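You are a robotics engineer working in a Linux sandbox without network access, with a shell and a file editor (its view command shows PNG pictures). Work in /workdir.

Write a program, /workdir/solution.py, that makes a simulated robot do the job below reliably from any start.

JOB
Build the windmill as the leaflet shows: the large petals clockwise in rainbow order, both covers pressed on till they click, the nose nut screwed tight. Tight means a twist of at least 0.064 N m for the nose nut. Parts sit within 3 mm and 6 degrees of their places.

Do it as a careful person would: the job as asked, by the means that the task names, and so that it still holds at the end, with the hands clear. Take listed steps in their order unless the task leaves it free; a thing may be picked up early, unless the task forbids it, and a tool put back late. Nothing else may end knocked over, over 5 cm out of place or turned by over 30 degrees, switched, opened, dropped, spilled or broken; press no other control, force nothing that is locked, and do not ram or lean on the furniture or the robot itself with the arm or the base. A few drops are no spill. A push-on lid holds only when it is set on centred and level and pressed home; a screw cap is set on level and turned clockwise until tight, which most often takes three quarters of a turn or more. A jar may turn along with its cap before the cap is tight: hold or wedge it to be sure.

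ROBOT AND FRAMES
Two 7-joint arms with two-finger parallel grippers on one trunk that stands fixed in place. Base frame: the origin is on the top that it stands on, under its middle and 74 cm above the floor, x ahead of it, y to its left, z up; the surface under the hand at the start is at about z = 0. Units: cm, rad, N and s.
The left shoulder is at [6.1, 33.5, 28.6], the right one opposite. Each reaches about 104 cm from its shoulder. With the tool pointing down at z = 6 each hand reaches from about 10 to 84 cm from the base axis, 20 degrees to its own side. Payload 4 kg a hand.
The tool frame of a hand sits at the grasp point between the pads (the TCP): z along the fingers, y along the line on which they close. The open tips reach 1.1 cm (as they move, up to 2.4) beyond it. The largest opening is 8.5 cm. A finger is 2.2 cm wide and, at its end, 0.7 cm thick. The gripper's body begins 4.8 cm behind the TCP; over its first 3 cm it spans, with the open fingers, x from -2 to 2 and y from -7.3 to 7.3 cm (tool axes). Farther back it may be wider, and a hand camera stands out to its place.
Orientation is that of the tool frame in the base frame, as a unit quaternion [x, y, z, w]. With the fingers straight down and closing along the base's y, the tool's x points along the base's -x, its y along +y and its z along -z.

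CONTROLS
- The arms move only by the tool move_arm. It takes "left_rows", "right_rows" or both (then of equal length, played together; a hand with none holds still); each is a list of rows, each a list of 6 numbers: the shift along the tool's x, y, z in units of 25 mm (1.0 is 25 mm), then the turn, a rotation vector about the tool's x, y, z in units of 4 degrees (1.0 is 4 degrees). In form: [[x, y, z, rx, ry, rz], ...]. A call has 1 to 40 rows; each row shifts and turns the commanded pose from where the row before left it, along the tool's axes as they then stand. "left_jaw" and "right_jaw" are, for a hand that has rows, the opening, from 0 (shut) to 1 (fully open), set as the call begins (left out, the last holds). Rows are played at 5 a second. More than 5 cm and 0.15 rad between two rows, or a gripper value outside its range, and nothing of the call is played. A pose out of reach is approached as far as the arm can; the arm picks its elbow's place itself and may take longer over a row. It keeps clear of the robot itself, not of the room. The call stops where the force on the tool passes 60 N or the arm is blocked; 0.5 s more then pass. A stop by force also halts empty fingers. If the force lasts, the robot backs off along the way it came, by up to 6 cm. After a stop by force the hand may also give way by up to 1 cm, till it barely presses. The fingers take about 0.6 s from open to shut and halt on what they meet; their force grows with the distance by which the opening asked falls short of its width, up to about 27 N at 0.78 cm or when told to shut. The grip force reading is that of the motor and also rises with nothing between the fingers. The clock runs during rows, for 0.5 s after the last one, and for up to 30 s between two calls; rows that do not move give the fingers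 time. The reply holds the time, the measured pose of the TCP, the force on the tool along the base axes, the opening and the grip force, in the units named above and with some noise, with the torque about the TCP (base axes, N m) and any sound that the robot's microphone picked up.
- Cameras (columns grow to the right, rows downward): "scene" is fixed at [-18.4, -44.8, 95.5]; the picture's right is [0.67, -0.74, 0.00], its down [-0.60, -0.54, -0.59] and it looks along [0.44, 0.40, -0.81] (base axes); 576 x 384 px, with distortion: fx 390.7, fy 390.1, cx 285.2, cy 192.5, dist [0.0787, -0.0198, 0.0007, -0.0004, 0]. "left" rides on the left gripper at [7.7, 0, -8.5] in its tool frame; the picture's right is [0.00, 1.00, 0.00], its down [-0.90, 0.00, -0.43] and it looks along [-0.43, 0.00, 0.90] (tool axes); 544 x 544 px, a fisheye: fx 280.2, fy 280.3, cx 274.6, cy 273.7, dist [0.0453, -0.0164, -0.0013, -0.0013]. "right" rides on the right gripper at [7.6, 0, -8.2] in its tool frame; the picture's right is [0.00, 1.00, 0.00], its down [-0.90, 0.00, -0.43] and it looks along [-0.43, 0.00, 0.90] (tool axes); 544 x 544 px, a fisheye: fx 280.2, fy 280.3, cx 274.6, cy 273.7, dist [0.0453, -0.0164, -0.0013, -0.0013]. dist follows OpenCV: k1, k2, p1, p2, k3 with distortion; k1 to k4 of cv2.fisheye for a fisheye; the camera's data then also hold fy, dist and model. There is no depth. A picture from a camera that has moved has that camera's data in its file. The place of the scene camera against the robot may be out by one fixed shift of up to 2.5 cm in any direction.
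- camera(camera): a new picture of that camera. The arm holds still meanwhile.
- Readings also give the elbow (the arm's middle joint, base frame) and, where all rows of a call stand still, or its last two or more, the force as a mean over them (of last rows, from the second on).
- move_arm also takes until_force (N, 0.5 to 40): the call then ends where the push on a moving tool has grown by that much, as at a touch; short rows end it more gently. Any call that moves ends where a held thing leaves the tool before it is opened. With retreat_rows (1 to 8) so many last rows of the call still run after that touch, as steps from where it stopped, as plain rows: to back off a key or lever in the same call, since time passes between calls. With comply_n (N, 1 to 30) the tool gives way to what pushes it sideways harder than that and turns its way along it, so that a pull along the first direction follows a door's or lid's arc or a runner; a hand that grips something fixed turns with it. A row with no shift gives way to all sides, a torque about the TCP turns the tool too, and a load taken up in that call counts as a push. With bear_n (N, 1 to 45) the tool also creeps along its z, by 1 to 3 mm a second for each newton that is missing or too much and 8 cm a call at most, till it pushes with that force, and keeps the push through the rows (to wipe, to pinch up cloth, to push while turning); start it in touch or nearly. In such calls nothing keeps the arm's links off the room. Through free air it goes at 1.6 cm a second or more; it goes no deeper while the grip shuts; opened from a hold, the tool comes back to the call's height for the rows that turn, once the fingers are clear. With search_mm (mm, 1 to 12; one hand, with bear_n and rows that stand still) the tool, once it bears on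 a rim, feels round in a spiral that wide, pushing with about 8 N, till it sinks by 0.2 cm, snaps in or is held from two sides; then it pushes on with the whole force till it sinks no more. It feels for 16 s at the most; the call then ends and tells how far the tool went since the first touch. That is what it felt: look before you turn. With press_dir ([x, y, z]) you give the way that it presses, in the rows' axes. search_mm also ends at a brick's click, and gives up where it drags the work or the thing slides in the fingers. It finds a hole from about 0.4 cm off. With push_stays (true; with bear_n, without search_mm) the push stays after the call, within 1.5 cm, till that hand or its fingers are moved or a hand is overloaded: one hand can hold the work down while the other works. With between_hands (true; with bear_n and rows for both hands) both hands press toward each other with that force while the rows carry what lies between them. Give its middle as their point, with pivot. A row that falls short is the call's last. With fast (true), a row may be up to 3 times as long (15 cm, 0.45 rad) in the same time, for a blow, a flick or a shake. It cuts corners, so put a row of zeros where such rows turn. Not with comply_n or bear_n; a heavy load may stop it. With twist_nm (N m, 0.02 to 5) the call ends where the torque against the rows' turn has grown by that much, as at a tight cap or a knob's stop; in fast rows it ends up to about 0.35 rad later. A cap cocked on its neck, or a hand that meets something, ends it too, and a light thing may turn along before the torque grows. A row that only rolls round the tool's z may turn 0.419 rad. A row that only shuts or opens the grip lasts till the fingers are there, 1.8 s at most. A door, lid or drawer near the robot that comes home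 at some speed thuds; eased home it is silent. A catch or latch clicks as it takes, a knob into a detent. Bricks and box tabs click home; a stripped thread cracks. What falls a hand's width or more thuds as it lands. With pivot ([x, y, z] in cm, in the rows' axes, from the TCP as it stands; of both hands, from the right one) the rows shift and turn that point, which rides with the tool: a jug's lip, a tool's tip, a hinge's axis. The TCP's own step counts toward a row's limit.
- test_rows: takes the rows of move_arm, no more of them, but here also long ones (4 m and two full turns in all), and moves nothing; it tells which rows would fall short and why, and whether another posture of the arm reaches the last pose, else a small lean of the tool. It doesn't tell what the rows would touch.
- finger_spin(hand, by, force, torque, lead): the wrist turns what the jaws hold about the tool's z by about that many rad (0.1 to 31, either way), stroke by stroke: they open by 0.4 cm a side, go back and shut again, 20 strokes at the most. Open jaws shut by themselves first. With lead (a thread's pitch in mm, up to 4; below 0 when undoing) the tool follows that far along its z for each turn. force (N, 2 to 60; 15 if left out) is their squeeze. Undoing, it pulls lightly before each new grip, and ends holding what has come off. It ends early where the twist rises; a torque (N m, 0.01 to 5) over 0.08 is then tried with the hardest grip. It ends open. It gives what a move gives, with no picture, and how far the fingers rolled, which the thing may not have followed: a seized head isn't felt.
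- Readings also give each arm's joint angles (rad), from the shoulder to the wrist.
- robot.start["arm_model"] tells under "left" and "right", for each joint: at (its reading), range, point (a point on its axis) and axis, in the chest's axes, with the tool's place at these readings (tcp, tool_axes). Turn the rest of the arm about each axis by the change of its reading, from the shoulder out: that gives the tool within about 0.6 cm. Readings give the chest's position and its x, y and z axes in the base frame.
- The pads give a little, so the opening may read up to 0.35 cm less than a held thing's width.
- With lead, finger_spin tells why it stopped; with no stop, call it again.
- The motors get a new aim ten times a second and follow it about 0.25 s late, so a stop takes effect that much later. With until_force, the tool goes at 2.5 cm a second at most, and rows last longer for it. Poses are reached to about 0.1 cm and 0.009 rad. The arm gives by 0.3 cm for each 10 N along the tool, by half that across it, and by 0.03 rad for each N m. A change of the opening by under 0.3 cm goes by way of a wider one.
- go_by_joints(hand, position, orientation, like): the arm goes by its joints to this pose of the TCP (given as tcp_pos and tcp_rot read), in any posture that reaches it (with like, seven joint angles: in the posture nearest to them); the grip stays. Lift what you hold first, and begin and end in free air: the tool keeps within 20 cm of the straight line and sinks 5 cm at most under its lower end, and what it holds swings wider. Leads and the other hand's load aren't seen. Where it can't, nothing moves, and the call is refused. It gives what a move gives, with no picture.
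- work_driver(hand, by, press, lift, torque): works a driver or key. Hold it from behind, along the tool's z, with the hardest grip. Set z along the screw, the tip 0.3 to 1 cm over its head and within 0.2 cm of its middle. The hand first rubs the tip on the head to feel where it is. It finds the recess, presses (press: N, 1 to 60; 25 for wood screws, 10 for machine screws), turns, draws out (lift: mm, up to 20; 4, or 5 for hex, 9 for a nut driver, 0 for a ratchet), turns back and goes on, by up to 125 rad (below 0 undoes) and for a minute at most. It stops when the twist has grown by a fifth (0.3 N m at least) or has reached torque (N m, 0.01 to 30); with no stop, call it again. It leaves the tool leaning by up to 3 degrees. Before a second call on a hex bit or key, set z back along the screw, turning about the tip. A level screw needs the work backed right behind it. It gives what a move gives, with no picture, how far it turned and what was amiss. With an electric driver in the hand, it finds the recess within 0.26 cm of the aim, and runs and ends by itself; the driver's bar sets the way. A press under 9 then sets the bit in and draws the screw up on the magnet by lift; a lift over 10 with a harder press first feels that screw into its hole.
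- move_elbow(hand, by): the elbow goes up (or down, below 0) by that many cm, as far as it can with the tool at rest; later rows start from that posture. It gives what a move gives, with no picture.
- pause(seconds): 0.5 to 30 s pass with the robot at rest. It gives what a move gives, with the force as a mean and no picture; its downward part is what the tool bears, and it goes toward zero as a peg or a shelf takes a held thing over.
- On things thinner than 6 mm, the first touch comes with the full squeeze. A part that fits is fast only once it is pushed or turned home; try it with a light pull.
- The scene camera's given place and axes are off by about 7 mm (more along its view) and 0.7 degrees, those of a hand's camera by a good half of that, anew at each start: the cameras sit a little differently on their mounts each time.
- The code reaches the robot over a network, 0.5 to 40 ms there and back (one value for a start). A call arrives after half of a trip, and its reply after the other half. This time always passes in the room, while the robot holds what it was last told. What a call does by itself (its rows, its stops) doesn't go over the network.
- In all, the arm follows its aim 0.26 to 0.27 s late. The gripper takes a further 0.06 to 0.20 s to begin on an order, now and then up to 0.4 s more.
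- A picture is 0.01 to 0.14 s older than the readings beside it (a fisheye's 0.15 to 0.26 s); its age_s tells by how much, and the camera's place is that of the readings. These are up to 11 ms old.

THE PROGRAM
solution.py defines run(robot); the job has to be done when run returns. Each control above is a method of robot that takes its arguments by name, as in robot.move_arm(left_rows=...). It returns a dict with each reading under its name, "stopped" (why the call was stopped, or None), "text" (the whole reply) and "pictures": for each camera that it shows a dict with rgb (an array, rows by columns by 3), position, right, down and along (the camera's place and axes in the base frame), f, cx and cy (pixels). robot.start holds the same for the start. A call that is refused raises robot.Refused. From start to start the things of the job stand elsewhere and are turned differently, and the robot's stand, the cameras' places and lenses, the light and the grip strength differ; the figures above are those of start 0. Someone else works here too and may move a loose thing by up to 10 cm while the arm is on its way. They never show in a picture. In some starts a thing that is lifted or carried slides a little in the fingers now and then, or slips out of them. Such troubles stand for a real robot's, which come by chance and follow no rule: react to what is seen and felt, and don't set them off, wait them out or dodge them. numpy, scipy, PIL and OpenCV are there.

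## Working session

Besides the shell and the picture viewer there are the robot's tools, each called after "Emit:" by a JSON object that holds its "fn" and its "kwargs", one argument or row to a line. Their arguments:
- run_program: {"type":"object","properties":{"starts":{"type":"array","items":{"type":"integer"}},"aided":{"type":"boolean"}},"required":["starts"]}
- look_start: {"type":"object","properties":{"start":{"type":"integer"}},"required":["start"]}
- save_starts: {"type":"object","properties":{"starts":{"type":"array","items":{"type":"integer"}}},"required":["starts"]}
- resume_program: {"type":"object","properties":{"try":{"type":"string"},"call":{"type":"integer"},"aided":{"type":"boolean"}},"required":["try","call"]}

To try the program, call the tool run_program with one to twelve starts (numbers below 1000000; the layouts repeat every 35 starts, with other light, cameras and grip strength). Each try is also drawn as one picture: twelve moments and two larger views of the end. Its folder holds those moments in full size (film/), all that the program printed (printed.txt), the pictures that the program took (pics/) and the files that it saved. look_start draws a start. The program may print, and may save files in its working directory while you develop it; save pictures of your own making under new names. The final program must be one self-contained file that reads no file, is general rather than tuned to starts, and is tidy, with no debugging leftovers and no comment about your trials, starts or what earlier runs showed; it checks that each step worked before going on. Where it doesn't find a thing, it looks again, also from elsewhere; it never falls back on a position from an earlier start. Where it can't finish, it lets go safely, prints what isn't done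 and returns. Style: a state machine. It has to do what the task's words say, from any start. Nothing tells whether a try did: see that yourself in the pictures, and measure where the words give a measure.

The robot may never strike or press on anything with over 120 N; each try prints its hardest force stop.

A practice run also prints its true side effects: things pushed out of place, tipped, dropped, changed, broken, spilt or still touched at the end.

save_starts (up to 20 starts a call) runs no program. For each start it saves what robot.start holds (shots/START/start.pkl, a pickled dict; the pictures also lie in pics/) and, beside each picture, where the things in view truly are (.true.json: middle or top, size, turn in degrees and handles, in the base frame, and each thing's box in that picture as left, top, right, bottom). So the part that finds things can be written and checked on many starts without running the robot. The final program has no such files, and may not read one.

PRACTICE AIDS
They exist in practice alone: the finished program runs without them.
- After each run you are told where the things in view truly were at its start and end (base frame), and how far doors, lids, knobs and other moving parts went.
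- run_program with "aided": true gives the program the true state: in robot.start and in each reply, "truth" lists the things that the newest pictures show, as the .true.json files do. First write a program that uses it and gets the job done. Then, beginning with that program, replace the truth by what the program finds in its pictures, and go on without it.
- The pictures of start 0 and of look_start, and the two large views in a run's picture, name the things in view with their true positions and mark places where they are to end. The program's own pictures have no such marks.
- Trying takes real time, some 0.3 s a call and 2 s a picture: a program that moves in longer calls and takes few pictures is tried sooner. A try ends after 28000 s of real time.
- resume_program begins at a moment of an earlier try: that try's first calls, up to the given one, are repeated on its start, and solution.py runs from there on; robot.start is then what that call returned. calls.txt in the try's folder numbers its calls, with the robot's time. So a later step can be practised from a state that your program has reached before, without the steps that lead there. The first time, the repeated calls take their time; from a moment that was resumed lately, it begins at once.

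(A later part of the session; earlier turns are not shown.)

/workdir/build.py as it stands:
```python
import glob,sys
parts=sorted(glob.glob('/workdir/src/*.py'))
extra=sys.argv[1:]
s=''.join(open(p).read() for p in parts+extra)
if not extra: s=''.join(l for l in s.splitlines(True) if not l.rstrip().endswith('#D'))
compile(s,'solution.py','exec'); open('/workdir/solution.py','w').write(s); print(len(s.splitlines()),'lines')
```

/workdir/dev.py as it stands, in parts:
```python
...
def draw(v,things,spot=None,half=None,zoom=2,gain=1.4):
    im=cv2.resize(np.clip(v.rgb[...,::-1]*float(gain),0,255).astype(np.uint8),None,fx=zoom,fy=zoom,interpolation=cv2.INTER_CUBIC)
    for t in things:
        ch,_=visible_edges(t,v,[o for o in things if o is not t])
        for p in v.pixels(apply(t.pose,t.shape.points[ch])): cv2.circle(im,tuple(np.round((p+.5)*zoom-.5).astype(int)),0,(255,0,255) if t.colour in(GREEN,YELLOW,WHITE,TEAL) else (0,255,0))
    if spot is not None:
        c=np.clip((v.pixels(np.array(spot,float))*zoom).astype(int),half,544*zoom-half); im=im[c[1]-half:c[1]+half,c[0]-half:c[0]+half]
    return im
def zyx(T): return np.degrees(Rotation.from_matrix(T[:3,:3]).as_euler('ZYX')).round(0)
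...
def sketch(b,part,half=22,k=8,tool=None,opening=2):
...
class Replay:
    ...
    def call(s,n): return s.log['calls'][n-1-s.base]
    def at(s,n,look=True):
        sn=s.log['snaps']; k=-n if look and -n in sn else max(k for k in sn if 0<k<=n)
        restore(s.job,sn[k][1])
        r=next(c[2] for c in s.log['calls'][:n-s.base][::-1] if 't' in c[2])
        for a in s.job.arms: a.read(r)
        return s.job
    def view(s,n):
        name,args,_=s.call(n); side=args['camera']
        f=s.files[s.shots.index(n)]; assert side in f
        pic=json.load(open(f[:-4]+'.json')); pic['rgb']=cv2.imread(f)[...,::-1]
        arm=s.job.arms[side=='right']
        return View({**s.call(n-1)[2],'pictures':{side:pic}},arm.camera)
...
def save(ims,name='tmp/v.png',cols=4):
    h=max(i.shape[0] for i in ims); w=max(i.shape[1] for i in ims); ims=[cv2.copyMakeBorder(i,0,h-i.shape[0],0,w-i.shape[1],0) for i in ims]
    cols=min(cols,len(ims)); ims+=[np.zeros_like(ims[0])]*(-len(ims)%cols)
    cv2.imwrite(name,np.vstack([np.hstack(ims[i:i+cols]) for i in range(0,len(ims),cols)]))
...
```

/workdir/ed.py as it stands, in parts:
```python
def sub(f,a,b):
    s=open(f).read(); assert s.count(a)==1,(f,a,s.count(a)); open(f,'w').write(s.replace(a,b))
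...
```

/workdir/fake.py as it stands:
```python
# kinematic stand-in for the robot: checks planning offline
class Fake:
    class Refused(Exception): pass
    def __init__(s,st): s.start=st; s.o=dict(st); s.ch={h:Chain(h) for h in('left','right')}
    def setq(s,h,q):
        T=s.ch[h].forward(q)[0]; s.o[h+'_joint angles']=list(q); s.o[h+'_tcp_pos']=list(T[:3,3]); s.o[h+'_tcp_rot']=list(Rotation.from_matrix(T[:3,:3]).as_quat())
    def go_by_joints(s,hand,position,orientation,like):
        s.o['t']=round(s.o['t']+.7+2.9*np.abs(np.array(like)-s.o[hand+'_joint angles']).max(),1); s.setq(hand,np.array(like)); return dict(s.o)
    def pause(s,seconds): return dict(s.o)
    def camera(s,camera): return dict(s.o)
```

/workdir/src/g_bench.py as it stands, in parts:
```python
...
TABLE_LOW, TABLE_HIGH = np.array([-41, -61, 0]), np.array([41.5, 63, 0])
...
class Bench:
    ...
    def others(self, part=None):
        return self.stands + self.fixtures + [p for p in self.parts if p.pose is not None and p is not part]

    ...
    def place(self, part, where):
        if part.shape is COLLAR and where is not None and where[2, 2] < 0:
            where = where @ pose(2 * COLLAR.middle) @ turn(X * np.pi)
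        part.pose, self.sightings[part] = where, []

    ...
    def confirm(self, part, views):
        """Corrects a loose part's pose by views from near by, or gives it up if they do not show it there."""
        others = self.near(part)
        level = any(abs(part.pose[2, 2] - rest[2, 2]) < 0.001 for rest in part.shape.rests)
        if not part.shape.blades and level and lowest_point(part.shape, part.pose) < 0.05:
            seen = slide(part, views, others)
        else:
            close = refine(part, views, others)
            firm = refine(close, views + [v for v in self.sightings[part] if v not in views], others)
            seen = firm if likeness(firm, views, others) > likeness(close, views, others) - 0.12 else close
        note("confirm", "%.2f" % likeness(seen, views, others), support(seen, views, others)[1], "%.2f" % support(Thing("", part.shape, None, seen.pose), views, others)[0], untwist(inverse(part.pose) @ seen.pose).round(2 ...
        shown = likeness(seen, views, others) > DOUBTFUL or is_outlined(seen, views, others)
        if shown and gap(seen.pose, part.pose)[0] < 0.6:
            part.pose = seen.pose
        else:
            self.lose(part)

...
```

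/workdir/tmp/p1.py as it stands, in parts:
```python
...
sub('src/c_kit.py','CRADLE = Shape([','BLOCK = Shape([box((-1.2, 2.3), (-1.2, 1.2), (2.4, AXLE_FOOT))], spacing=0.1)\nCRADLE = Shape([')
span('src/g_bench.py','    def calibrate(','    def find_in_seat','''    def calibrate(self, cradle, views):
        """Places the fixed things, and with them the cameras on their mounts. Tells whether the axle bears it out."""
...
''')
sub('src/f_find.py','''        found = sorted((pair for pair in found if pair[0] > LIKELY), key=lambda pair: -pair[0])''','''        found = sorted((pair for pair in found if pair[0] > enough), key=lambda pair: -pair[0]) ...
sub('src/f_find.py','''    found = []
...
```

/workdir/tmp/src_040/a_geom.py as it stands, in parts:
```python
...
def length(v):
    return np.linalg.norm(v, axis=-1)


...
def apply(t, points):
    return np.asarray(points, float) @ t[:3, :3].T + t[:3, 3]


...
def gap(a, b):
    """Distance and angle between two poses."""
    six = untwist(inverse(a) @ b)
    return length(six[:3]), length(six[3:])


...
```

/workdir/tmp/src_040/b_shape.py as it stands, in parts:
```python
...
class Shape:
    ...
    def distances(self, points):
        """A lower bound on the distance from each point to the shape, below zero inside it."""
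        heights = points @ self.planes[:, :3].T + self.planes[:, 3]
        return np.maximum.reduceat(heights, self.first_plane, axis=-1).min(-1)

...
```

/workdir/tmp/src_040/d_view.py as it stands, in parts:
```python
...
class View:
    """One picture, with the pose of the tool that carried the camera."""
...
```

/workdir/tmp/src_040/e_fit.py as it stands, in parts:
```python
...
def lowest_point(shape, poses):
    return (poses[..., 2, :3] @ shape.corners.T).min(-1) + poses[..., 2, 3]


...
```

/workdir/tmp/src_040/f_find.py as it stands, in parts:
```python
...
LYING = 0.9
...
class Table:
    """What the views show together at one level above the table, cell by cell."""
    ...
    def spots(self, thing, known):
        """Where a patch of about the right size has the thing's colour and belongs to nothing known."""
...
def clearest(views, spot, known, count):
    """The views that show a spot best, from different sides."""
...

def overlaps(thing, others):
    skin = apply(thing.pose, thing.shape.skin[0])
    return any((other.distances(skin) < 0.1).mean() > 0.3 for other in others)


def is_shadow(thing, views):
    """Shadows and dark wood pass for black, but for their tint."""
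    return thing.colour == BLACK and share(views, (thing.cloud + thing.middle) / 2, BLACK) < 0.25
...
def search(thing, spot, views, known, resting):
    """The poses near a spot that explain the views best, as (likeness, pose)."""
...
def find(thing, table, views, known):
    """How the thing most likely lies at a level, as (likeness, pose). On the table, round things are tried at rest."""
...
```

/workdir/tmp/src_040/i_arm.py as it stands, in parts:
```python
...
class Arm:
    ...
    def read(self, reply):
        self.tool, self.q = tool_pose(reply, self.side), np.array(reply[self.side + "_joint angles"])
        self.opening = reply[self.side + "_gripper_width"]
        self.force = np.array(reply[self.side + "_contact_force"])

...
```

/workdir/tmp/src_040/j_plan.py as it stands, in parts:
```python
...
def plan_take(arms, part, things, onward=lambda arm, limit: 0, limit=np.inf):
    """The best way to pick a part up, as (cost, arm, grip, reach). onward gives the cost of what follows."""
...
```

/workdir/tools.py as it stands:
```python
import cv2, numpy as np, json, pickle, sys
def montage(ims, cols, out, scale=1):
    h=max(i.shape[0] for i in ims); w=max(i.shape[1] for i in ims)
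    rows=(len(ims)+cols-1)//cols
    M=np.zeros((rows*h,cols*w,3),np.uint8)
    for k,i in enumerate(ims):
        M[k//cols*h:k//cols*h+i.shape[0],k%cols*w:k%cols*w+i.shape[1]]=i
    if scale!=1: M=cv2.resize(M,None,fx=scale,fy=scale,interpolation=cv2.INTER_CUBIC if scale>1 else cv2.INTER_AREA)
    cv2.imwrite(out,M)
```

View /workdir/tmp/last.png

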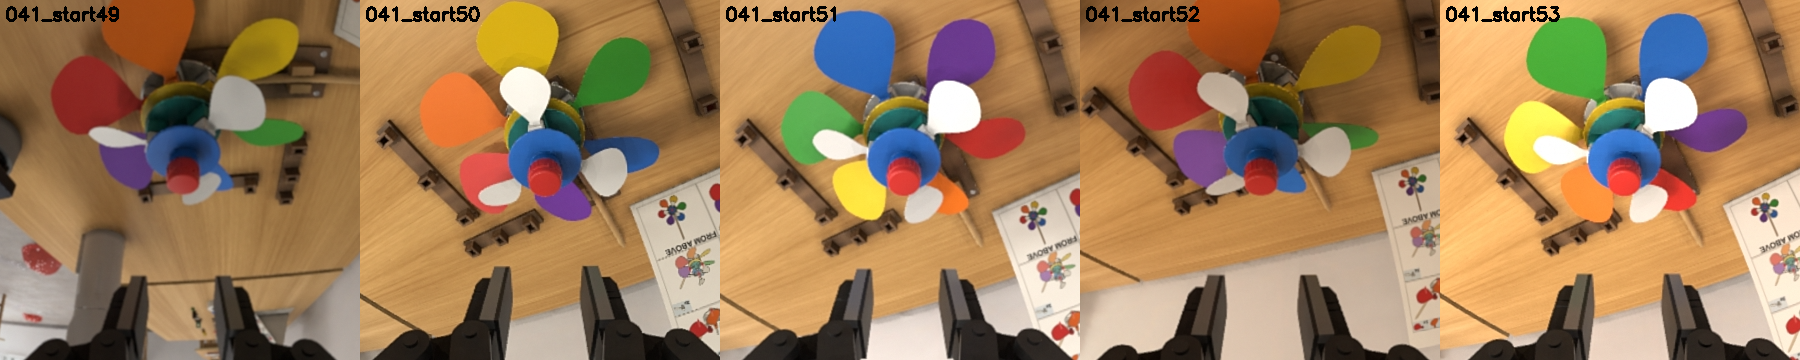

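```bash
cd /workdir && awk -F'[][ ]' '$2>=500 && $2<=650' runs/041_start53/notes.txt | grep -v refused | cut -c1-330; cat > tmp/t51.py <<'E'
exec(open('dev.py').read())
rp=Replay('041_start53')
ims=[]
for n,k in ((505,11),(516,11),(575,12)):
    job=rp.at(n,False); b=job.bench; part=b.parts[k]
    print(n,part.pose is not None and (part.middle,zyx(part.pose),lowest_point(part.shape,part.pose)))
    if part.pose is None: continue
    c,arm,grip,reach=plan_take(job.arms,part,b.others(part))
    print(c,arm and arm.side,grip and grip.width,reach and reach.q)
    ims.append(sketch(b,part,30,7,reach.way[0] if reach else None))
save(ims)
for n in range(572,590):
    c=rp.call(n); r=c[2]
    if 't' in r: print(n,c[0],r['left_tcp_pos'],r['left_joint angles'],r['left_contact_force'],(r['stopped'] or '')[:40])
print([ (j['range']) for j in rp.log['start']['arm_model']['left']['joints']] if 'joints' in rp.log['start']['arm_model']['left'] else rp.log['start']['arm_model']['left'])
E
python3 tmp/t51.py; sed -n 1,100p src/h_chain.py
```

```text
[500 778] gate 1.71 [0. 0.] None [ 0.03 0.04 1.25 0. 0. -0.01]
[500 778] LOWER
[501 781] down [ 0.05 0.13 0.09 0. 0. -0.01] [-0.9 0.6 0.8] 
[505 785] hub 0.7 0.014 1.54 1.93
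[505 785] seated? small petal 1 0.90 94 [-0.03 0.01 0.21] [-0. 0.04 -0. ]
[505 785] SHOVE
[505 785] TROUBLE there is no way to pick it up
[505 785] RECOVER
[505 785] SEARCH
[516 814] hub 0.0 0.0 0.55 0.55
[516 814] in seat? [0. 0.]
[516 814] found small petal 2 [58.52 8.691 1.472] 1.41
[516 814] PLAN small petal 2  left cost 13.4 w 0.2 dir [-0.34 0.83 -0.45] [59. 9. 1.]
[525 830] confirm 0.77 276 0.83 [ 0.08 -0.05 -0.05 0. -0.01 0.04]
[528 834] shut 0.17 of 0.2
[532 838] hold [0.52 0.03 0.03] False 0.56 0.17
[532 838] HAND_OVER
[544 876] find_hold 2 0.59 [-0. -0.01 0.44 0.04 0.13 -0.01]
[550 883] shut 1.26 of 1.17
[555 893] hold [0.59 0.1 0.01] False 0.63 1.26
[555 893] INSERT
[559 900] hold [0.64 0.02 0.01] False 0.66 1.26
[562 904] hold [0.64 0. 0. ] False 0.64 1.26
[562 904] hub 0.72 -0.009 0.55 0.97
[567 910] gate 1.71 [0. 0.] None [0.05 0.01 1.25 0. 0. 0.01]
[567 910] LOWER
[568 913] down [-0.01 0.11 0.05 0. 0. -0. ] [-0.2 -0.5 -0.1] 
[572 917] hub 0.73 0.005 1.52 1.96
[572 917] seated? small petal 2 0.92 107 [-0.17 0.06 -0.04] [0.05 0.03 0.01]
[572 917] PLAN small petal 3  left cost 13.0 w 0.2 dir [ 0.52 0.75 -0.41] [ 52. -14. 2.]
[582 935] confirm 0.90 293 0.92 [-0.36 0.09 0.04 -0.51 -0.03 -0.37]
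[583 936] ! move_arm ['left hand out of reach, approached as far as the arm can: row 3 (row 3: joint 4 at its end (1 is at the shoulder); short by 0.6 cm and 0.087 rad)']
[584 939] ! move_arm ['left hand out of reach, approached as far as the arm can: row 8 (row 8: joint 4 at its end (1 is at the shoulder); short by 0.3 cm and 0.035 rad)']
[585 941] ! move_arm ['left hand out of reach, approached as far as the arm can: row 6 (row 6: joint 4 at its end (1 is at the shoulder); short by 0.3 cm and 0.035 rad)']
[586 944] ! move_arm ['left hand out of reach, approached as far as the arm can: row 8 (row 8: joint 4 at its end (1 is at the shoulder); short by 0.4 cm and 0.035 rad)']
[587 945] ! move_arm ['left hand out of reach, approached as far as the arm can: row 1 (row 1: joint 4 at its end (1 is at the shoulder); short by 0.3 cm and 0.017 rad)']
[587 945] TROUBLE the fingers met something on their way in
[587 945] RECOVER
[589 947] ! move_arm ['left hand out of reach, approached as far as the arm can: row 1 (row 1: joint 4 at its end (1 is at the shoulder); short by 0.5 cm and 0.0 rad)']
[589 947] SEARCH
[600 973] hub 0.0 0.0 0.55 0.55
[600 973] in seat? [0.]
[600 973] found small petal 3 [ 51.973 -13.956 1.394] 1.41
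[600 973] PLAN small petal 3  right cost 13.2 w 0.2 dir [ 0.09 0.87 -0.48] [ 52. -14. 1.]
[607 986] confirm 0.73 230 0.82 [ 0.02 0.03 0. -0. -0. -0.01]
[613 993] shut 0.17 of 0.2
[617 996] hold [0.66 0.04 0.02] False 0.67 0.17
[617 996] HAND_OVER
[626 1016] find_hold 2 0.60 [ 0.07 -0.05 -0.08 0.03 -0.03 0.03]
[632 1023] shut 1.28 of 1.17
[637 1032] hold [0.39 0.04 0.06] True 0.67 1.28
[641 1044] find_hold 2 0.59 [-0. -0.04 0.1 -0.06 -0.01 0. ]
[641 1044] INSERT
[645 1057] hold [0.63 0.01 0.02] False 0.64 1.28
[648 1061] hold [0.66 0.01 0.01] False 0.66 1.28
[648 1061] hub 0.25 0.0 0.55 0.55
505 (array([ 51.974, -13.973,   1.451]), array([-153.,  -14.,   81.]), np.float64(0.022530467142196753))
inf None None None
516 (array([58.52 ,  8.691,  1.472]), array([ 89., -14.,  80.]), np.float64(0.04486428021932565))
1.0913813629153037 left 0.2 [ 0.965  0.917 -0.055  1.589  1.07   1.131 -0.183]
575 (array([ 51.957, -13.98 ,   2.323]), array([-154.,  -34.,  111.]), np.float64(-0.3690925787547221))
0.7886281680247686 left 0.2 [ 0.796  1.167  0.002  0.412 -0.013  1.687 -1.178]
573 go_by_joints [43.11, 32.93, 82.83] [-0.066, -0.302, -0.021, 1.004, -0.047, 1.196, -2.459] [-0.2, 0.3, 0.0] 
574 go_by_joints [43.11, 32.94, 82.82] [-0.066, -0.302, -0.021, 1.004, -0.047, 1.196, -2.459] [0.0, -0.1, 0.3] 
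575 move_arm [43.11, 32.94, 82.82] [-0.066, -0.302, -0.021, 1.004, -0.047, 1.196, -2.459] [0.9, -0.9, -0.5] 
576 go_by_joints [64.01, 9.25, 53.69] [0.342, 0.435, -0.058, 0.703, -0.005, 1.443, -1.831] [0.0, -0.5, 0.1] 
577 go_by_joints [52.07, -14.72, 14.09] [0.787, 1.175, -0.044, 0.4, 0.024, 1.695, -1.189] [-0.4, -0.4, 0.2] 
578 pause [52.07, -14.71, 14.1] [0.785, 1.173, -0.044, 0.403, 0.024, 1.691, -1.19] [0.0, 0.3, 0.0] 
580 move_arm [51.4, -14.18, 9.33] [0.799, 1.154, 0.003, 0.597, -0.01, 1.517, -1.175] [0.7, 0.6, -0.4] 
581 pause [51.4, -14.19, 9.35] [0.799, 1.152, 0.003, 0.597, -0.01, 1.517, -1.175] [0.2, 0.0, -0.3] 
583 move_arm [51.11, -15.07, 8.19] [0.876, 1.415, 0.082, 0.058, 0.051, 1.899, -1.173] [0.6, 0.0, 0.0] 
584 move_arm [50.55, -14.59, 7.33] [0.916, 1.447, 0.443, 0.019, -0.225, 1.941, -1.152] [0.7, 0.9, -0.5] 
585 move_arm [50.08, -14.33, 6.81] [0.946, 1.459, 0.627, 0.024, -0.356, 1.953, -1.145] [-0.4, 0.3, -0.4] 
586 move_arm [49.6, -13.97, 6.0] [0.974, 1.478, 0.89, 0.021, -0.569, 1.969, -1.134] [-0.9, -0.5, -0.3] 
587 move_arm [49.64, -13.97, 6.06] [0.972, 1.477, 0.888, 0.021, -0.571, 1.969, -1.133] [0.8, -0.2, 0.1] 
588 move_arm [49.61, -13.96, 6.03] [0.976, 1.478, 0.892, 0.023, -0.565, 1.969, -1.136] [-0.2, -0.4, 0.6] 
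589 move_arm [49.54, -14.01, 6.49] [0.977, 1.471, 0.892, 0.023, -0.565, 1.972, -1.134] [-0.5, -0.7, -0.6] 
{'at': [0.14486, 0.37647, 0.71541, 1.58965, -0.25517, 1.2713, -2.52985], 'range': [[-3.05433, 3.05433], [-2.19911, 2.19911], [-3.05433, 3.05433], [0.03491, 2.53073], [-3.05433, 3.05433], [-2.04204, 2.04204], [-3.05433, 3.05433]], 'point': [[6.0, 33.0, -12.83], [6.08, 33.53, 0.0], [13.82, 33.05, 19.57], [21.79, 31.4, 38.98], [38.41, 42.3, 32.68], [46.71, 48.1, 29.55], [46.72, 48.08, 12.81]], 'axis': [[0.0, 0.0, -1.0], [0.1443, 0.9895, 0.0], [0.3638, -0.053, 0.93], [-0.4947, 0.835, 0.2411], [0.7823, 0.5486, -0.295], [-0.5742, 0.8187, -0.0001], [0.0, -0.0001, -1.0]], 'slides': [False, False, False, False, False, False, False], 'tcp': [46.72, 48.08, -1.4], 'tool_axes': [[-1.0, 0.0001, 0.0], [0.0001, 1.0, -0.0001], [0.0, -0.0001, -1.0]]}


# ----------------------------------------------------------------------------------------------
# The arms: kinematics, room to move, paths
# ----------------------------------------------------------------------------------------------

UPPER_ARM, FOREARM, HAND_LENGTH = 42.08, 31.43, 30.95
JOINT_MAX = np.array([3.05, 2.19, 3.05, 2.53, 3.05, 2.04, 3.05])
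JOINT_MIN = np.array([-3.05, -2.19, -3.05, 0.25, -3.05, -2.04, -3.05])
HALF_TURN = np.diag([-1.0, -1.0, 1.0])
HAND_BALLS = np.array([[0, 0, -26, 5], [0, 0, -21, 4.8], [0, 0, -16, 4.8], [0, 0, -11, 4.4], [0, 0, -6.5, 3.2],
                       [0, 4.8, -7, 2.7], [0, -4.8, -7, 2.7], [0, 4.8, -4, 2.7], [0, -4.8, -4, 2.7],
                       [8, 0, -9.8, 2.4], [-4, 0, -10, 2.8], [5.6, 2.5, -15.5, 2.8], [5.6, -2.5, -15.5, 2.8]])
ARM_RADII = np.array([5, 5, 5, 5, 6.2, 5, 4.8, 4.8, 4.8, 5.4])


def about(axis, angle):
    """Rotation matrices about y (axis 1) or z (axis 2), for an array of angles."""
    i, j = (axis + 1) % 3, (axis + 2) % 3
    out = np.zeros(np.shape(angle) + (3, 3))
    out[..., axis, axis] = 1
    out[..., i, i] = out[..., j, j] = np.cos(angle)
    out[..., j, i] = np.sin(angle)
    out[..., i, j] = -np.sin(angle)
    return out


def joint_margin(q):
    return np.minimum(JOINT_MAX - q, q - JOINT_MIN).min(-1)


class Chain:
    """The kinematics of one arm. All methods but follow take arrays of postures or poses."""

    def __init__(self, side):
        self.sign = 1 if side == "left" else -1
        self.shoulder = np.array([6.0, 33.0 * self.sign, 28.58])
        self.senses = np.array([-self.sign, 1, self.sign, 1, self.sign, 1, self.sign])

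    def forward(self, q):
        """The tool's pose, the elbow, the wrist and the joints' axes."""
        angles = np.asarray(q) * self.senses
        frames = list(itertools.accumulate((about(2 - k % 2, angles[..., k]) for k in range(7)), np.matmul))
        aside = -0.64 * self.sign * frames[2][..., 1]
        elbow = self.shoulder + 1.18 * self.sign * frames[0][..., 1] + UPPER_ARM * frames[1][..., 2] + aside
        wrist = elbow + aside + FOREARM * frames[3][..., 2]
        tool = np.zeros(angles.shape[:-1] + (4, 4))
        tool[..., :3, :3] = frames[6] @ HALF_TURN
        tool[..., :3, 3] = wrist + HAND_LENGTH * frames[5][..., 2]
        tool[..., 3, 3] = 1
        axes = np.stack([frames[k][..., 2 - k % 2] * self.senses[k] for k in range(7)], -2)
        return tool, elbow, wrist, axes

    def backward(self, tool, swivel, wrist_flip):
        """The postures that reach a pose, with the elbow swung out of the upright plane by the swivel."""
        centre = tool[..., :3, 3] - HAND_LENGTH * tool[..., :3, 2]
        shoulder, wrist = self.shoulder, centre
        for _ in range(3):
            span, along = length(wrist - shoulder), unit(wrist - shoulder)
            bend = np.arccos(np.clip((span ** 2 - UPPER_ARM ** 2 - FOREARM ** 2) / (2 * UPPER_ARM * FOREARM), -1, 1))
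            rise = np.arctan2(FOREARM * np.sin(bend), UPPER_ARM + FOREARM * np.cos(bend))[..., None]
            level = unit(np.cross(Z, along))
            out = np.cross(along, level) * np.cos(swivel)[..., None] + level * np.sin(swivel)[..., None]
            upper, hinge = along * np.cos(rise) + out * np.sin(rise), np.cross(out, along)
            ahead = np.where(np.cross(upper, hinge)[..., 2] < 0, -1, 1)
            first = np.arctan2(ahead * upper[..., 1], ahead * upper[..., 0])
            across = about(2, first)[..., 1]
            shoulder, wrist = self.shoulder + 1.18 * self.sign * across, centre + 1.28 * self.sign * hinge
        third = np.arctan2((np.cross(across, hinge) * upper).sum(-1), (across * hinge).sum(-1))
        forearm = np.stack([np.cross(hinge, upper), hinge, upper], -1) @ about(1, bend)
        m = np.swapaxes(forearm, -1, -2) @ tool[..., :3, :3] @ HALF_TURN
        angles = (first, ahead * np.arccos(np.clip(upper[..., 2], -1, 1)), third, bend,
                  np.arctan2(wrist_flip * m[..., 1, 2], wrist_flip * m[..., 0, 2]),
                  wrist_flip * np.arccos(np.clip(m[..., 2, 2], -1, 1)),
                  np.arctan2(wrist_flip * m[..., 2, 1], -wrist_flip * m[..., 2, 0]))
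        return np.stack(np.broadcast_arrays(*angles), -1) * self.senses

    def follow(self, q, goal):
        """The postures on the tool's straight way to a goal, each the least change from the last."""
        trail = [np.asarray(q, float)]
        for target in between(self.forward(q)[0], goal, 1.5, 0.08) + [goal]:
            tool, elbow, wrist, axes = self.forward(trail[-1])
            levers = tool[:3, 3] - np.array([self.shoulder] * 2 + [elbow] * 2 + [wrist] * 3)
            jacobian = np.r_[np.cross(axes, levers).T / 30, axes.T]
            error = np.r_[(target - tool)[:3, 3] / 30, turn_vector(target @ inverse(tool))]
            trail.append(trail[-1] + jacobian.T @ np.linalg.solve(jacobian @ jacobian.T + 1e-4 * np.eye(6), error))
        return np.array(trail)

    def balls(self, q, on_hand):
        """Centres and radii of balls that cover the arm, with the given ones (in the tool frame) at the end."""
        tool, elbow, wrist, _ = self.forward(q)
        arm = [self.shoulder + (elbow - self.shoulder) * k for k in (0.3, 0.48, 0.65, 0.83, 1)]
        arm += [elbow + (wrist - elbow) * k for k in (0.2, 0.4, 0.6, 0.8, 1)]
        hand = on_hand[:, :3] @ np.swapaxes(tool[..., :3, :3], -1, -2) + tool[..., None, :3, 3]
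        return np.concatenate([np.stack(arm, -2), hand], -2), np.r_[ARM_RADII, on_hand[:, 3]]


def between(start, goal, step, angle):
    """Evenly spaced poses on the straight way from one pose to another, the goal included."""
    spin = turn_vector(inverse(start) @ goal)
```

View /workdir/tmp/v.png

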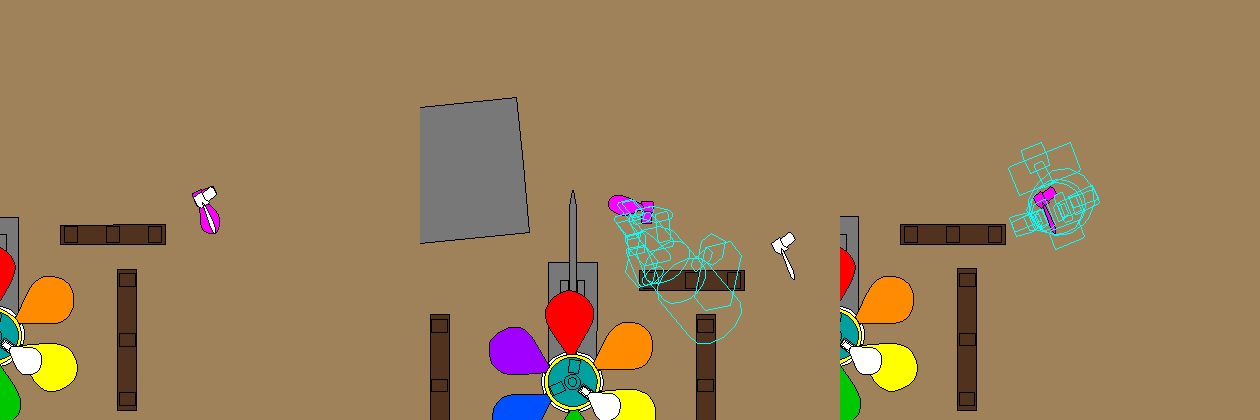

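```bash
cd /workdir && cat > tmp/t52.py <<'E'
exec(open('dev.py').read())
rp=Replay('041_start53')
k=min(k for k in rp.log['snaps'] if k>0)
job=rp.at(k,False); b=job.bench
views=[View(rp.log['start'],a.camera) for a in job.arms]+[rp.view(n) for n in rp.shots if n<=k]
for p in b.parts[10:13]: print(p.middle,zyx(p.pose)); 
for p in b.parts[10:13]+b.parts[:1]: p.pose=None
screens=[b.leaflet]+b.stands
table=Table(views,b.foot+TABLE_LOW,b.foot+TABLE_HIGH,LYING,screens)
ims=[]
for part in b.parts[10:13]:
    for spot in table.spots(part,b.others(part)):
        ch=clearest(views,spot,screens,3)
        r=search(part,spot,ch,b.others(part),False) if len(ch)>1 else []
        if r: print(part.name,spot,[round(m,2) for m,_ in r])
        if r and part is b.parts[12]:
            m,p=max(r,key=lambda x:x[0])
            if m>.3: ims+=[draw(v,[part.at(p)],spot,120,4) for v in ch]
    m,p=find(part,table,views,b.others(part)); print('->',m,part.at(p).middle); b.place(part,p)
save(ims,cols=3)
E
python3 tmp/t52.py
```

```text
[ 63.727 -13.272   1.49 ] [-148.  -13.   81.]
[ 51.974 -13.973   1.451] [-153.  -14.   81.]
[ 51.957 -13.98    2.323] [-154.  -34.  111.]
small petal 1 [ 52.009 -13.945   0.9  ] [np.float64(0.81), np.float64(0.49), np.float64(0.81), np.float64(0.81)]
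small petal 1 [ 63.838 -13.201   0.9  ] [np.float64(0.83), np.float64(0.57), np.float64(0.83), np.float64(0.83)]
small petal 1 [58.484  6.361  0.9  ] [np.float64(0.43), np.float64(0.11), np.float64(0.16), np.float64(0.2)]
-> 0.8319414097729175 [ 63.728 -13.271   1.491]
small petal 2 [ 52.009 -13.945   0.9  ] [np.float64(0.81), np.float64(0.49), np.float64(0.81), np.float64(0.81)]
small petal 2 [ 64.393 -14.714   0.9  ] [np.float64(0.21), np.float64(0.13), np.float64(0.19), np.float64(0.16)]
small petal 2 [58.484  6.361  0.9  ] [np.float64(0.43), np.float64(0.11), np.float64(0.16), np.float64(0.2)]
-> 0.8148986153615988 [ 51.974 -13.973   1.451]
small petal 3 [ 52.392 -15.565   0.9  ] [np.float64(0.46)]
small petal 3 [ 64.393 -14.714   0.9  ] [np.float64(0.21), np.float64(0.13), np.float64(0.19), np.float64(0.16)]
small petal 3 [58.484  6.361  0.9  ] [np.float64(0.43), np.float64(0.11), np.float64(0.16), np.float64(0.2)]
-> 0.45550287043166116 [ 51.797 -13.994   2.288]
```

View /workdir/tmp/v.png

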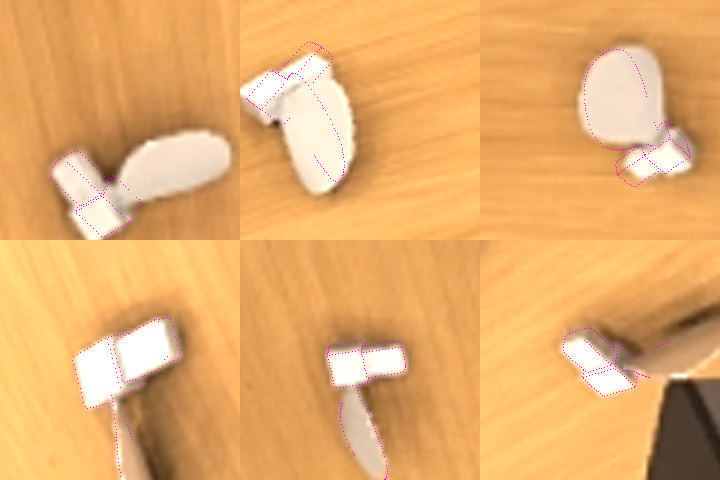

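```bash
cd /workdir && cat > tmp/e1.py <<'E'
from ed import *
f='src/f_find.py'
sub(f,'''def overlaps(thing, others):
    skin = apply(thing.pose, thing.shape.skin[0])
    return any((other.distances(skin) < 0.1).mean() > 0.3 for other in others)
''','''def overlaps(thing, others):
    """Whether a thing would lie inside another, or be a second sighting of its twin."""
    skin = apply(thing.pose, thing.shape.skin[0])
    twins = [other for other in others if other.shape is thing.shape and other.colour == thing.colour]
    return (any((other.distances(skin) < 0.1).mean() > 0.3 for other in others)
            or any(length(twin.cloud - thing.cloud).mean() < 2 for twin in twins))
''')
g='src/g_bench.py'
sub(g,'''        if shown and gap(seen.pose, part.pose)[0] < 0.6:
''','''        distance, angle = gap(seen.pose, part.pose)
        if shown and distance < 0.6 and (angle < 0.3 or not part.shape.blades):
''')
E
PYTHONPATH=. python3 tmp/e1.py; python3 tmp/t52.py | tail -4; python3 build.py harness.py; rm -rf runs/040*/pics
```

```text
-> 0.8148986153615988 [ 51.974 -13.973   1.451]
small petal 3 [ 64.393 -14.714   0.9  ] [np.float64(0.21), np.float64(0.13), np.float64(0.19), np.float64(0.16)]
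small petal 3 [58.484  6.361  0.9  ] [np.float64(0.43), np.float64(0.11), np.float64(0.16), np.float64(0.2)]
-> 0.42759750140733593 [58.545  8.743  1.475]
2789 lines
```

Emit:
{"fn": "run_program", "kwargs": {
  "starts": [54,55,56,57,58,59]
}}

```text
start 54: the program ran to its end; ended at 1508 s after 802 calls; force stops 0; side effects: none; picture: runs/042_start54/film.png
truly, at the start (base frame, cm): axle collar middle [33.5, -2.2, 0.7], turned 97.0 degrees; large hub middle [29.2, 30.9, 2.0], turned -155.0 degrees; large petal middle [23.9, -13.6, 1.2], turned 174.0 degrees; large petal middle [26.7, -41.2, 1.2], turned -113.0 degrees; large petal middle [39.1, -38.7, 1.2], turned -64.0 degrees; large petal middle [25.2, 19.4, 1.2], turned -179.0 degrees; large petal middle [6.7, -18.7, 1.2], turned -105.0 degrees; large petal middle [15.0, 6.5, 1.2], turned 108.0 degrees; small hub middle [12.9, -45.1, 2.0], turned -167.0 degrees; small petal middle [42.0, -7.0, 1.4], turned -149.0 degrees; small petal middle [37.7, -24.6, 1.4], turned 36.0 degrees; small petal middle [55.0, -41.2, 1.4], turned -75.0 degrees; large hub cover middle [41.9, 15.7, 0.8], turned 57.0 degrees; small hub cover middle [47.3, -56.7, 0.8], turned -22.0 degrees; nose nut middle [22.9, -27.3, 0.9], turned 70.0 degrees; windmill stick middle [47.1, -13.0, 8.0], turned -90.0 degrees
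truly, at the end (base frame, cm): large hub middle [34.0, -13.0, 6.0], turned -120.0 degrees; large petal middle [37.7, -19.8, 6.4], turned -60.0 degrees; large petal middle [29.9, -19.7, 6.4], turned -120.0 degrees; large petal middle [26.1, -12.8, 6.4], turned 180.0 degrees; large petal middle [30.2, -6.1, 6.4], turned 120.0 degrees; large petal middle [38.0, -6.3, 6.4], turned 60.0 degrees; large petal middle [41.8, -13.2, 6.4], turned 0.0 degrees; small hub middle [34.0, -13.0, 11.1], turned -148.0 degrees; small petal middle [30.0, -15.6, 11.1], turned -148.0 degrees; small petal middle [33.7, -8.2, 11.1], turned 92.0 degrees; small petal middle [38.3, -15.2, 11.1], turned -28.0 degrees; large hub cover middle [34.0, -13.0, 8.3], turned -21.0 degrees; small hub cover middle [34.0, -13.0, 13.4], turned -22.0 degrees; nose nut middle [34.0, -13.0, 15.2], turned 90.0 degrees
The windmill is built.

start 55: the program ran to its end; ended at 1449 s after 778 calls; force stops 0; side effects: none; picture: runs/042_start55/film.png
truly, at the start (base frame, cm): axle collar middle [27.8, 33.9, 0.7], turned 52.0 degrees; large hub middle [18.3, 45.3, 2.0], turned 6.0 degrees; large petal middle [35.0, 22.1, 1.8], turned 53.0 degrees; large petal middle [23.6, 14.1, 1.2], turned -94.0 degrees; large petal middle [60.7, -25.7, 1.2], turned 107.0 degrees; large petal middle [43.8, 41.5, 1.2], turned -92.0 degrees; large petal middle [15.4, -23.5, 1.2], turned 18.0 degrees; large petal middle [6.5, 22.5, 1.2], turned 3.0 degrees; small hub middle [20.7, -38.7, 2.0], turned 28.0 degrees; small petal middle [42.5, -32.7, 1.4], turned -72.0 degrees; small petal middle [39.3, -5.0, 1.4], turned -154.0 degrees; small petal middle [54.0, 0.7, 1.4], turned 174.0 degrees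; large hub cover middle [36.1, 55.7, 0.8], turned -65.0 degrees; small hub cover middle [30.9, -20.9, 0.8], turned 75.0 degrees; nose nut middle [38.8, -17.4, 0.9], turned -46.0 degrees; windmill stick middle [47.1, 7.0, 8.0], turned -90.0 degrees
truly, at the end (base frame, cm): large hub middle [34.0, 7.0, 6.0], turned -2.0 degrees; large petal middle [41.8, 6.6, 6.4], turned -2.0 degrees; large petal middle [37.6, 0.0, 6.4], turned -62.0 degrees; large petal middle [29.8, 0.4, 6.4], turned -122.0 degrees; large petal middle [26.2, 7.4, 6.4], turned 178.0 degrees; large petal middle [30.5, 13.9, 6.4], turned 118.0 degrees; large petal middle [38.3, 13.5, 6.4], turned 58.0 degrees; small hub middle [34.0, 6.9, 11.1], turned -1.0 degrees; small petal middle [31.7, 11.1, 11.1], turned 119.0 degrees; small petal middle [31.6, 2.8, 11.1], turned -121.0 degrees; large hub cover middle [34.0, 7.0, 8.3], turned -155.0 degrees; small hub cover middle [34.0, 6.9, 13.4], turned 68.0 degrees; nose nut middle [34.0, 7.0, 15.2], turned -22.0 degrees
The windmill is built.

start 56: the program ran to its end; ended at 1693 s after 884 calls; force stops 0; side effects: none; picture: runs/042_start56/film.png
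truly, at the start (base frame, cm): axle collar middle [35.2, 6.4, 0.7], turned -29.0 degrees; large hub middle [31.0, 37.7, 2.0], turned -161.0 degrees; large petal middle [37.9, 22.9, 1.2], turned -119.0 degrees; large petal middle [11.6, -19.1, 1.2], turned -160.0 degrees; large petal middle [51.5, -24.6, 2.2], turned 177.0 degrees; large petal middle [44.1, 6.2, 1.2], turned -92.0 degrees; large petal middle [31.6, -25.5, 1.6], turned -7.0 degrees; large petal middle [18.2, 24.2, 1.2], turned 9.0 degrees; small hub middle [29.5, -42.1, 2.0], turned -67.0 degrees; small petal middle [55.8, -34.3, 1.4], turned 159.0 degrees; small petal middle [34.4, -14.5, 1.4], turned -37.0 degrees; small petal middle [16.4, -9.0, 1.4], turned -124.0 degrees; large hub cover middle [43.7, 39.5, 0.8], turned -94.0 degrees; small hub cover middle [46.6, -41.5, 0.8], turned -85.0 degrees; nose nut middle [9.6, 1.2, 0.9], turned -38.0 degrees; leaflet middle [62.2, 25.2, 13.3], turned -85.0 degrees
truly, at the end (base frame, cm): large hub middle [34.0, -3.0, 6.0], turned -130.0 degrees; large petal middle [36.6, -10.4, 6.4], turned -70.0 degrees; large petal middle [28.9, -8.9, 6.4], turned -130.0 degrees; large petal middle [26.4, -1.6, 6.4], turned 170.0 degrees; large petal middle [31.5, 4.3, 6.4], turned 110.0 degrees; large petal middle [39.2, 2.8, 6.4], turned 50.0 degrees; large petal middle [41.7, -4.5, 6.4], turned -10.0 degrees; small hub middle [34.0, -3.1, 11.1], turned -12.0 degrees; small petal middle [38.7, -4.0, 11.1], turned -12.0 degrees; small petal middle [32.5, 1.5, 11.1], turned 108.0 degrees; small petal middle [30.8, -6.6, 11.1], turned -132.0 degrees; large hub cover middle [34.0, -3.0, 8.3], turned -122.0 degrees; small hub cover middle [34.0, -3.1, 13.4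], turned 4.0 degrees; nose nut middle [34.0, -3.0, 15.2], turned -97.0 degrees
green petal: it has slipped out of the fingers
small petal 1: the fingers did not close on it as they should
small petal 1: it has slipped out of the fingers
The windmill is built.

start 57: the program ran to its end; ended at 1336 s after 712 calls; force stops 0; side effects: none; picture: runs/042_start57/film.png
truly, at the start (base frame, cm): axle collar middle [11.5, -1.1, 0.7], turned 8.0 degrees; large hub middle [23.6, 25.6, 2.0], turned -105.0 degrees; large petal middle [17.1, -10.7, 1.2], turned -120.0 degrees; large petal middle [24.5, -41.3, 1.5], turned 1.0 degrees; large petal middle [41.9, -41.6, 2.9], turned -90.0 degrees; large petal middle [45.4, -1.6, 1.4], turned 59.0 degrees; large petal middle [36.3, -27.2, 1.2], turned 123.0 degrees; large petal middle [25.1, 5.6, 2.9], turned 90.0 degrees; small hub middle [30.6, -69.5, 2.0], turned 71.0 degrees; small petal middle [55.6, -23.7, 1.4], turned 149.0 degrees; small petal middle [30.4, -52.0, 1.4], turned 148.0 degrees; small petal middle [65.0, -25.9, 1.4], turned 129.0 degrees; large hub cover middle [43.9, 21.4, 0.8], turned 171.0 degrees; small hub cover middle [49.5, -52.7, 0.8], turned 109.0 degrees; nose nut middle [50.7, -12.9, 0.9], turned -99.0 degrees; leaflet middle [63.8, 9.1, 13.3], turned -89.0 degrees
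truly, at the end (base frame, cm): large hub middle [34.0, -18.0, 6.0], turned -121.0 degrees; large petal middle [29.9, -24.6, 6.4], turned -121.0 degrees; large petal middle [26.2, -17.7, 6.4], turned 179.0 degrees; large petal middle [30.4, -11.1, 6.4], turned 119.0 degrees; large petal middle [38.2, -11.4, 6.4], turned 59.0 degrees; large petal middle [41.8, -18.2, 6.4], turned -1.0 degrees; large petal middle [37.7, -24.9, 6.4], turned -61.0 degrees; small hub middle [34.0, -18.0, 11.1], turned 149.0 degrees; small petal middle [34.0, -22.8, 11.1], turned -91.0 degrees; small petal middle [38.2, -15.6, 11.1], turned 29.0 degrees; small petal middle [29.9, -15.6, 11.1], turned 149.0 degrees; large hub cover middle [34.0, -18.0, 8.3], turned 142.0 degrees; small hub cover middle [34.0, -18.0, 13.4], turned -165.0 degrees; nose nut middle [34.0, -18.0, 15.2], turned -103.0 degrees
The windmill is built.

start 58: the program ran to its end; ended at 1619 s after 960 calls; force stops 0; side effects: none; picture: runs/042_start58/film.png
truly, at the start (base frame, cm): axle collar middle [43.6, 48.4, 0.7], turned 52.0 degrees; large hub middle [16.6, 58.8, 2.0], turned 165.0 degrees; large petal middle [34.1, 45.7, 1.2], turned 75.0 degrees; large petal middle [47.7, -20.5, 1.2], turned -99.0 degrees; large petal middle [21.1, -11.0, 1.2], turned 129.0 degrees; large petal middle [32.2, 27.4, 1.2], turned 13.0 degrees; large petal middle [59.2, -8.8, 1.2], turned 73.0 degrees; large petal middle [19.0, 43.0, 1.2], turned -153.0 degrees; small hub middle [28.4, 7.9, 2.0], turned 2.0 degrees; small petal middle [63.2, 7.4, 1.4], turned 26.0 degrees; small petal middle [15.8, 16.2, 1.4], turned -157.0 degrees; small petal middle [33.5, -16.6, 1.4], turned -85.0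 degrees; large hub cover middle [42.1, 59.9, 0.8], turned -134.0 degrees; small hub cover middle [16.8, -22.4, 0.8], turned 178.0 degrees; nose nut middle [7.3, 11.0, 0.9], turned 101.0 degrees; leaflet middle [61.6, 48.3, 13.3], turned -97.0 degrees
truly, at the end (base frame, cm): large hub middle [34.0, 17.0, 6.0], turned 107.0 degrees; large petal middle [41.6, 15.1, 6.4], turned -13.0 degrees; large petal middle [36.1, 9.5, 6.4], turned -73.0 degrees; large petal middle [28.6, 11.4, 6.4], turned -133.0 degrees; large petal middle [26.4, 18.9, 6.4], turned 167.0 degrees; large petal middle [31.8, 24.5, 6.4], turned 107.0 degrees; large petal middle [39.4, 22.6, 6.4], turned 47.0 degrees; small hub middle [34.0, 17.0, 11.1], turned 49.0 degrees; small petal middle [35.6, 12.5, 11.1], turned -70.0 degrees; small petal middle [29.3, 17.8, 11.1], turned 169.0 degrees; small petal middle [37.1, 20.6, 11.1], turned 49.0 degrees; large hub cover middle [34.0, 17.0, 8.3], turned 170.0 degrees; small hub cover middle [34.0, 17.0, 13.4], turned 44.0 degrees; nose nut middle [17.0, -1.0, 0.9], turned -40.0 degrees; windmill stick middle [47.1, 17.0, 8.0], turned -90.0 degrees
small cover: it has slipped out of the fingers
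nose nut: it has met something above the table
nose nut: it sits badly in the fingers

start 59: the program ran to its end; ended at 1464 s after 775 calls; force stops 0; side effects: none; picture: runs/042_start59/film.png
truly, at the start (base frame, cm): axle collar middle [31.3, 8.5, 0.7], turned 54.0 degrees; large hub middle [32.3, 36.1, 2.0], turned 32.0 degrees; large petal middle [41.8, 6.8, 1.2], turned -93.0 degrees; large petal middle [13.6, -21.2, 1.2], turned -59.0 degrees; large petal middle [36.9, -25.2, 1.7], turned 70.0 degrees; large petal middle [46.3, 29.7, 1.2], turned 48.0 degrees; large petal middle [18.5, 0.4, 1.2], turned 142.0 degrees; large petal middle [17.6, 18.9, 1.2], turned 78.0 degrees; small hub middle [19.1, -40.1, 2.0], turned -6.0 degrees; small petal middle [57.4, -28.1, 1.4], turned 99.0 degrees; small petal middle [27.3, -10.5, 1.4], turned 97.0 degrees; small petal middle [45.8, -11.6, 0.9], turned 38.0 degrees; large hub cover middle [44.6, 43.2, 0.8], turned -10.0 degrees; small hub cover middle [32.6, -41.8, 0.8], turned -139.0 degrees; nose nut middle [50.6, -37.2, 0.9], turned -151.0 degrees; leaflet middle [64.5, 24.5, 13.3], turned -93.0 degrees
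truly, at the end (base frame, cm): large hub middle [34.0, -2.9, 6.0], turned 77.0 degrees; large petal middle [39.6, -8.3, 6.4], turned -43.0 degrees; large petal middle [32.1, -10.5, 6.4], turned -103.0 degrees; large petal middle [26.5, -5.1, 6.4], turned -163.0 degrees; large petal middle [28.3, 2.5, 6.4], turned 137.0 degrees; large petal middle [35.8, 4.6, 6.4], turned 77.0 degrees; large petal middle [41.5, -0.7, 6.4], turned 17.0 degrees; small hub middle [34.0, -2.9, 11.1], turned -30.0 degrees; small petal middle [29.8, -5.4, 11.1], turned -150.0 degrees; small petal middle [34.0, 1.8, 11.1], turned 90.0 degrees; small petal middle [38.1, -5.3, 11.1], turned -30.0 degrees; large hub cover middle [34.0, -2.9, 8.3], turned -142.0 degrees; small hub cover middle [34.0, -2.9, 13.4], turned -125.0 degrees; nose nut middle [34.0, -3.0, 15.2], turned -102.0 degrees
The windmill is built.
```

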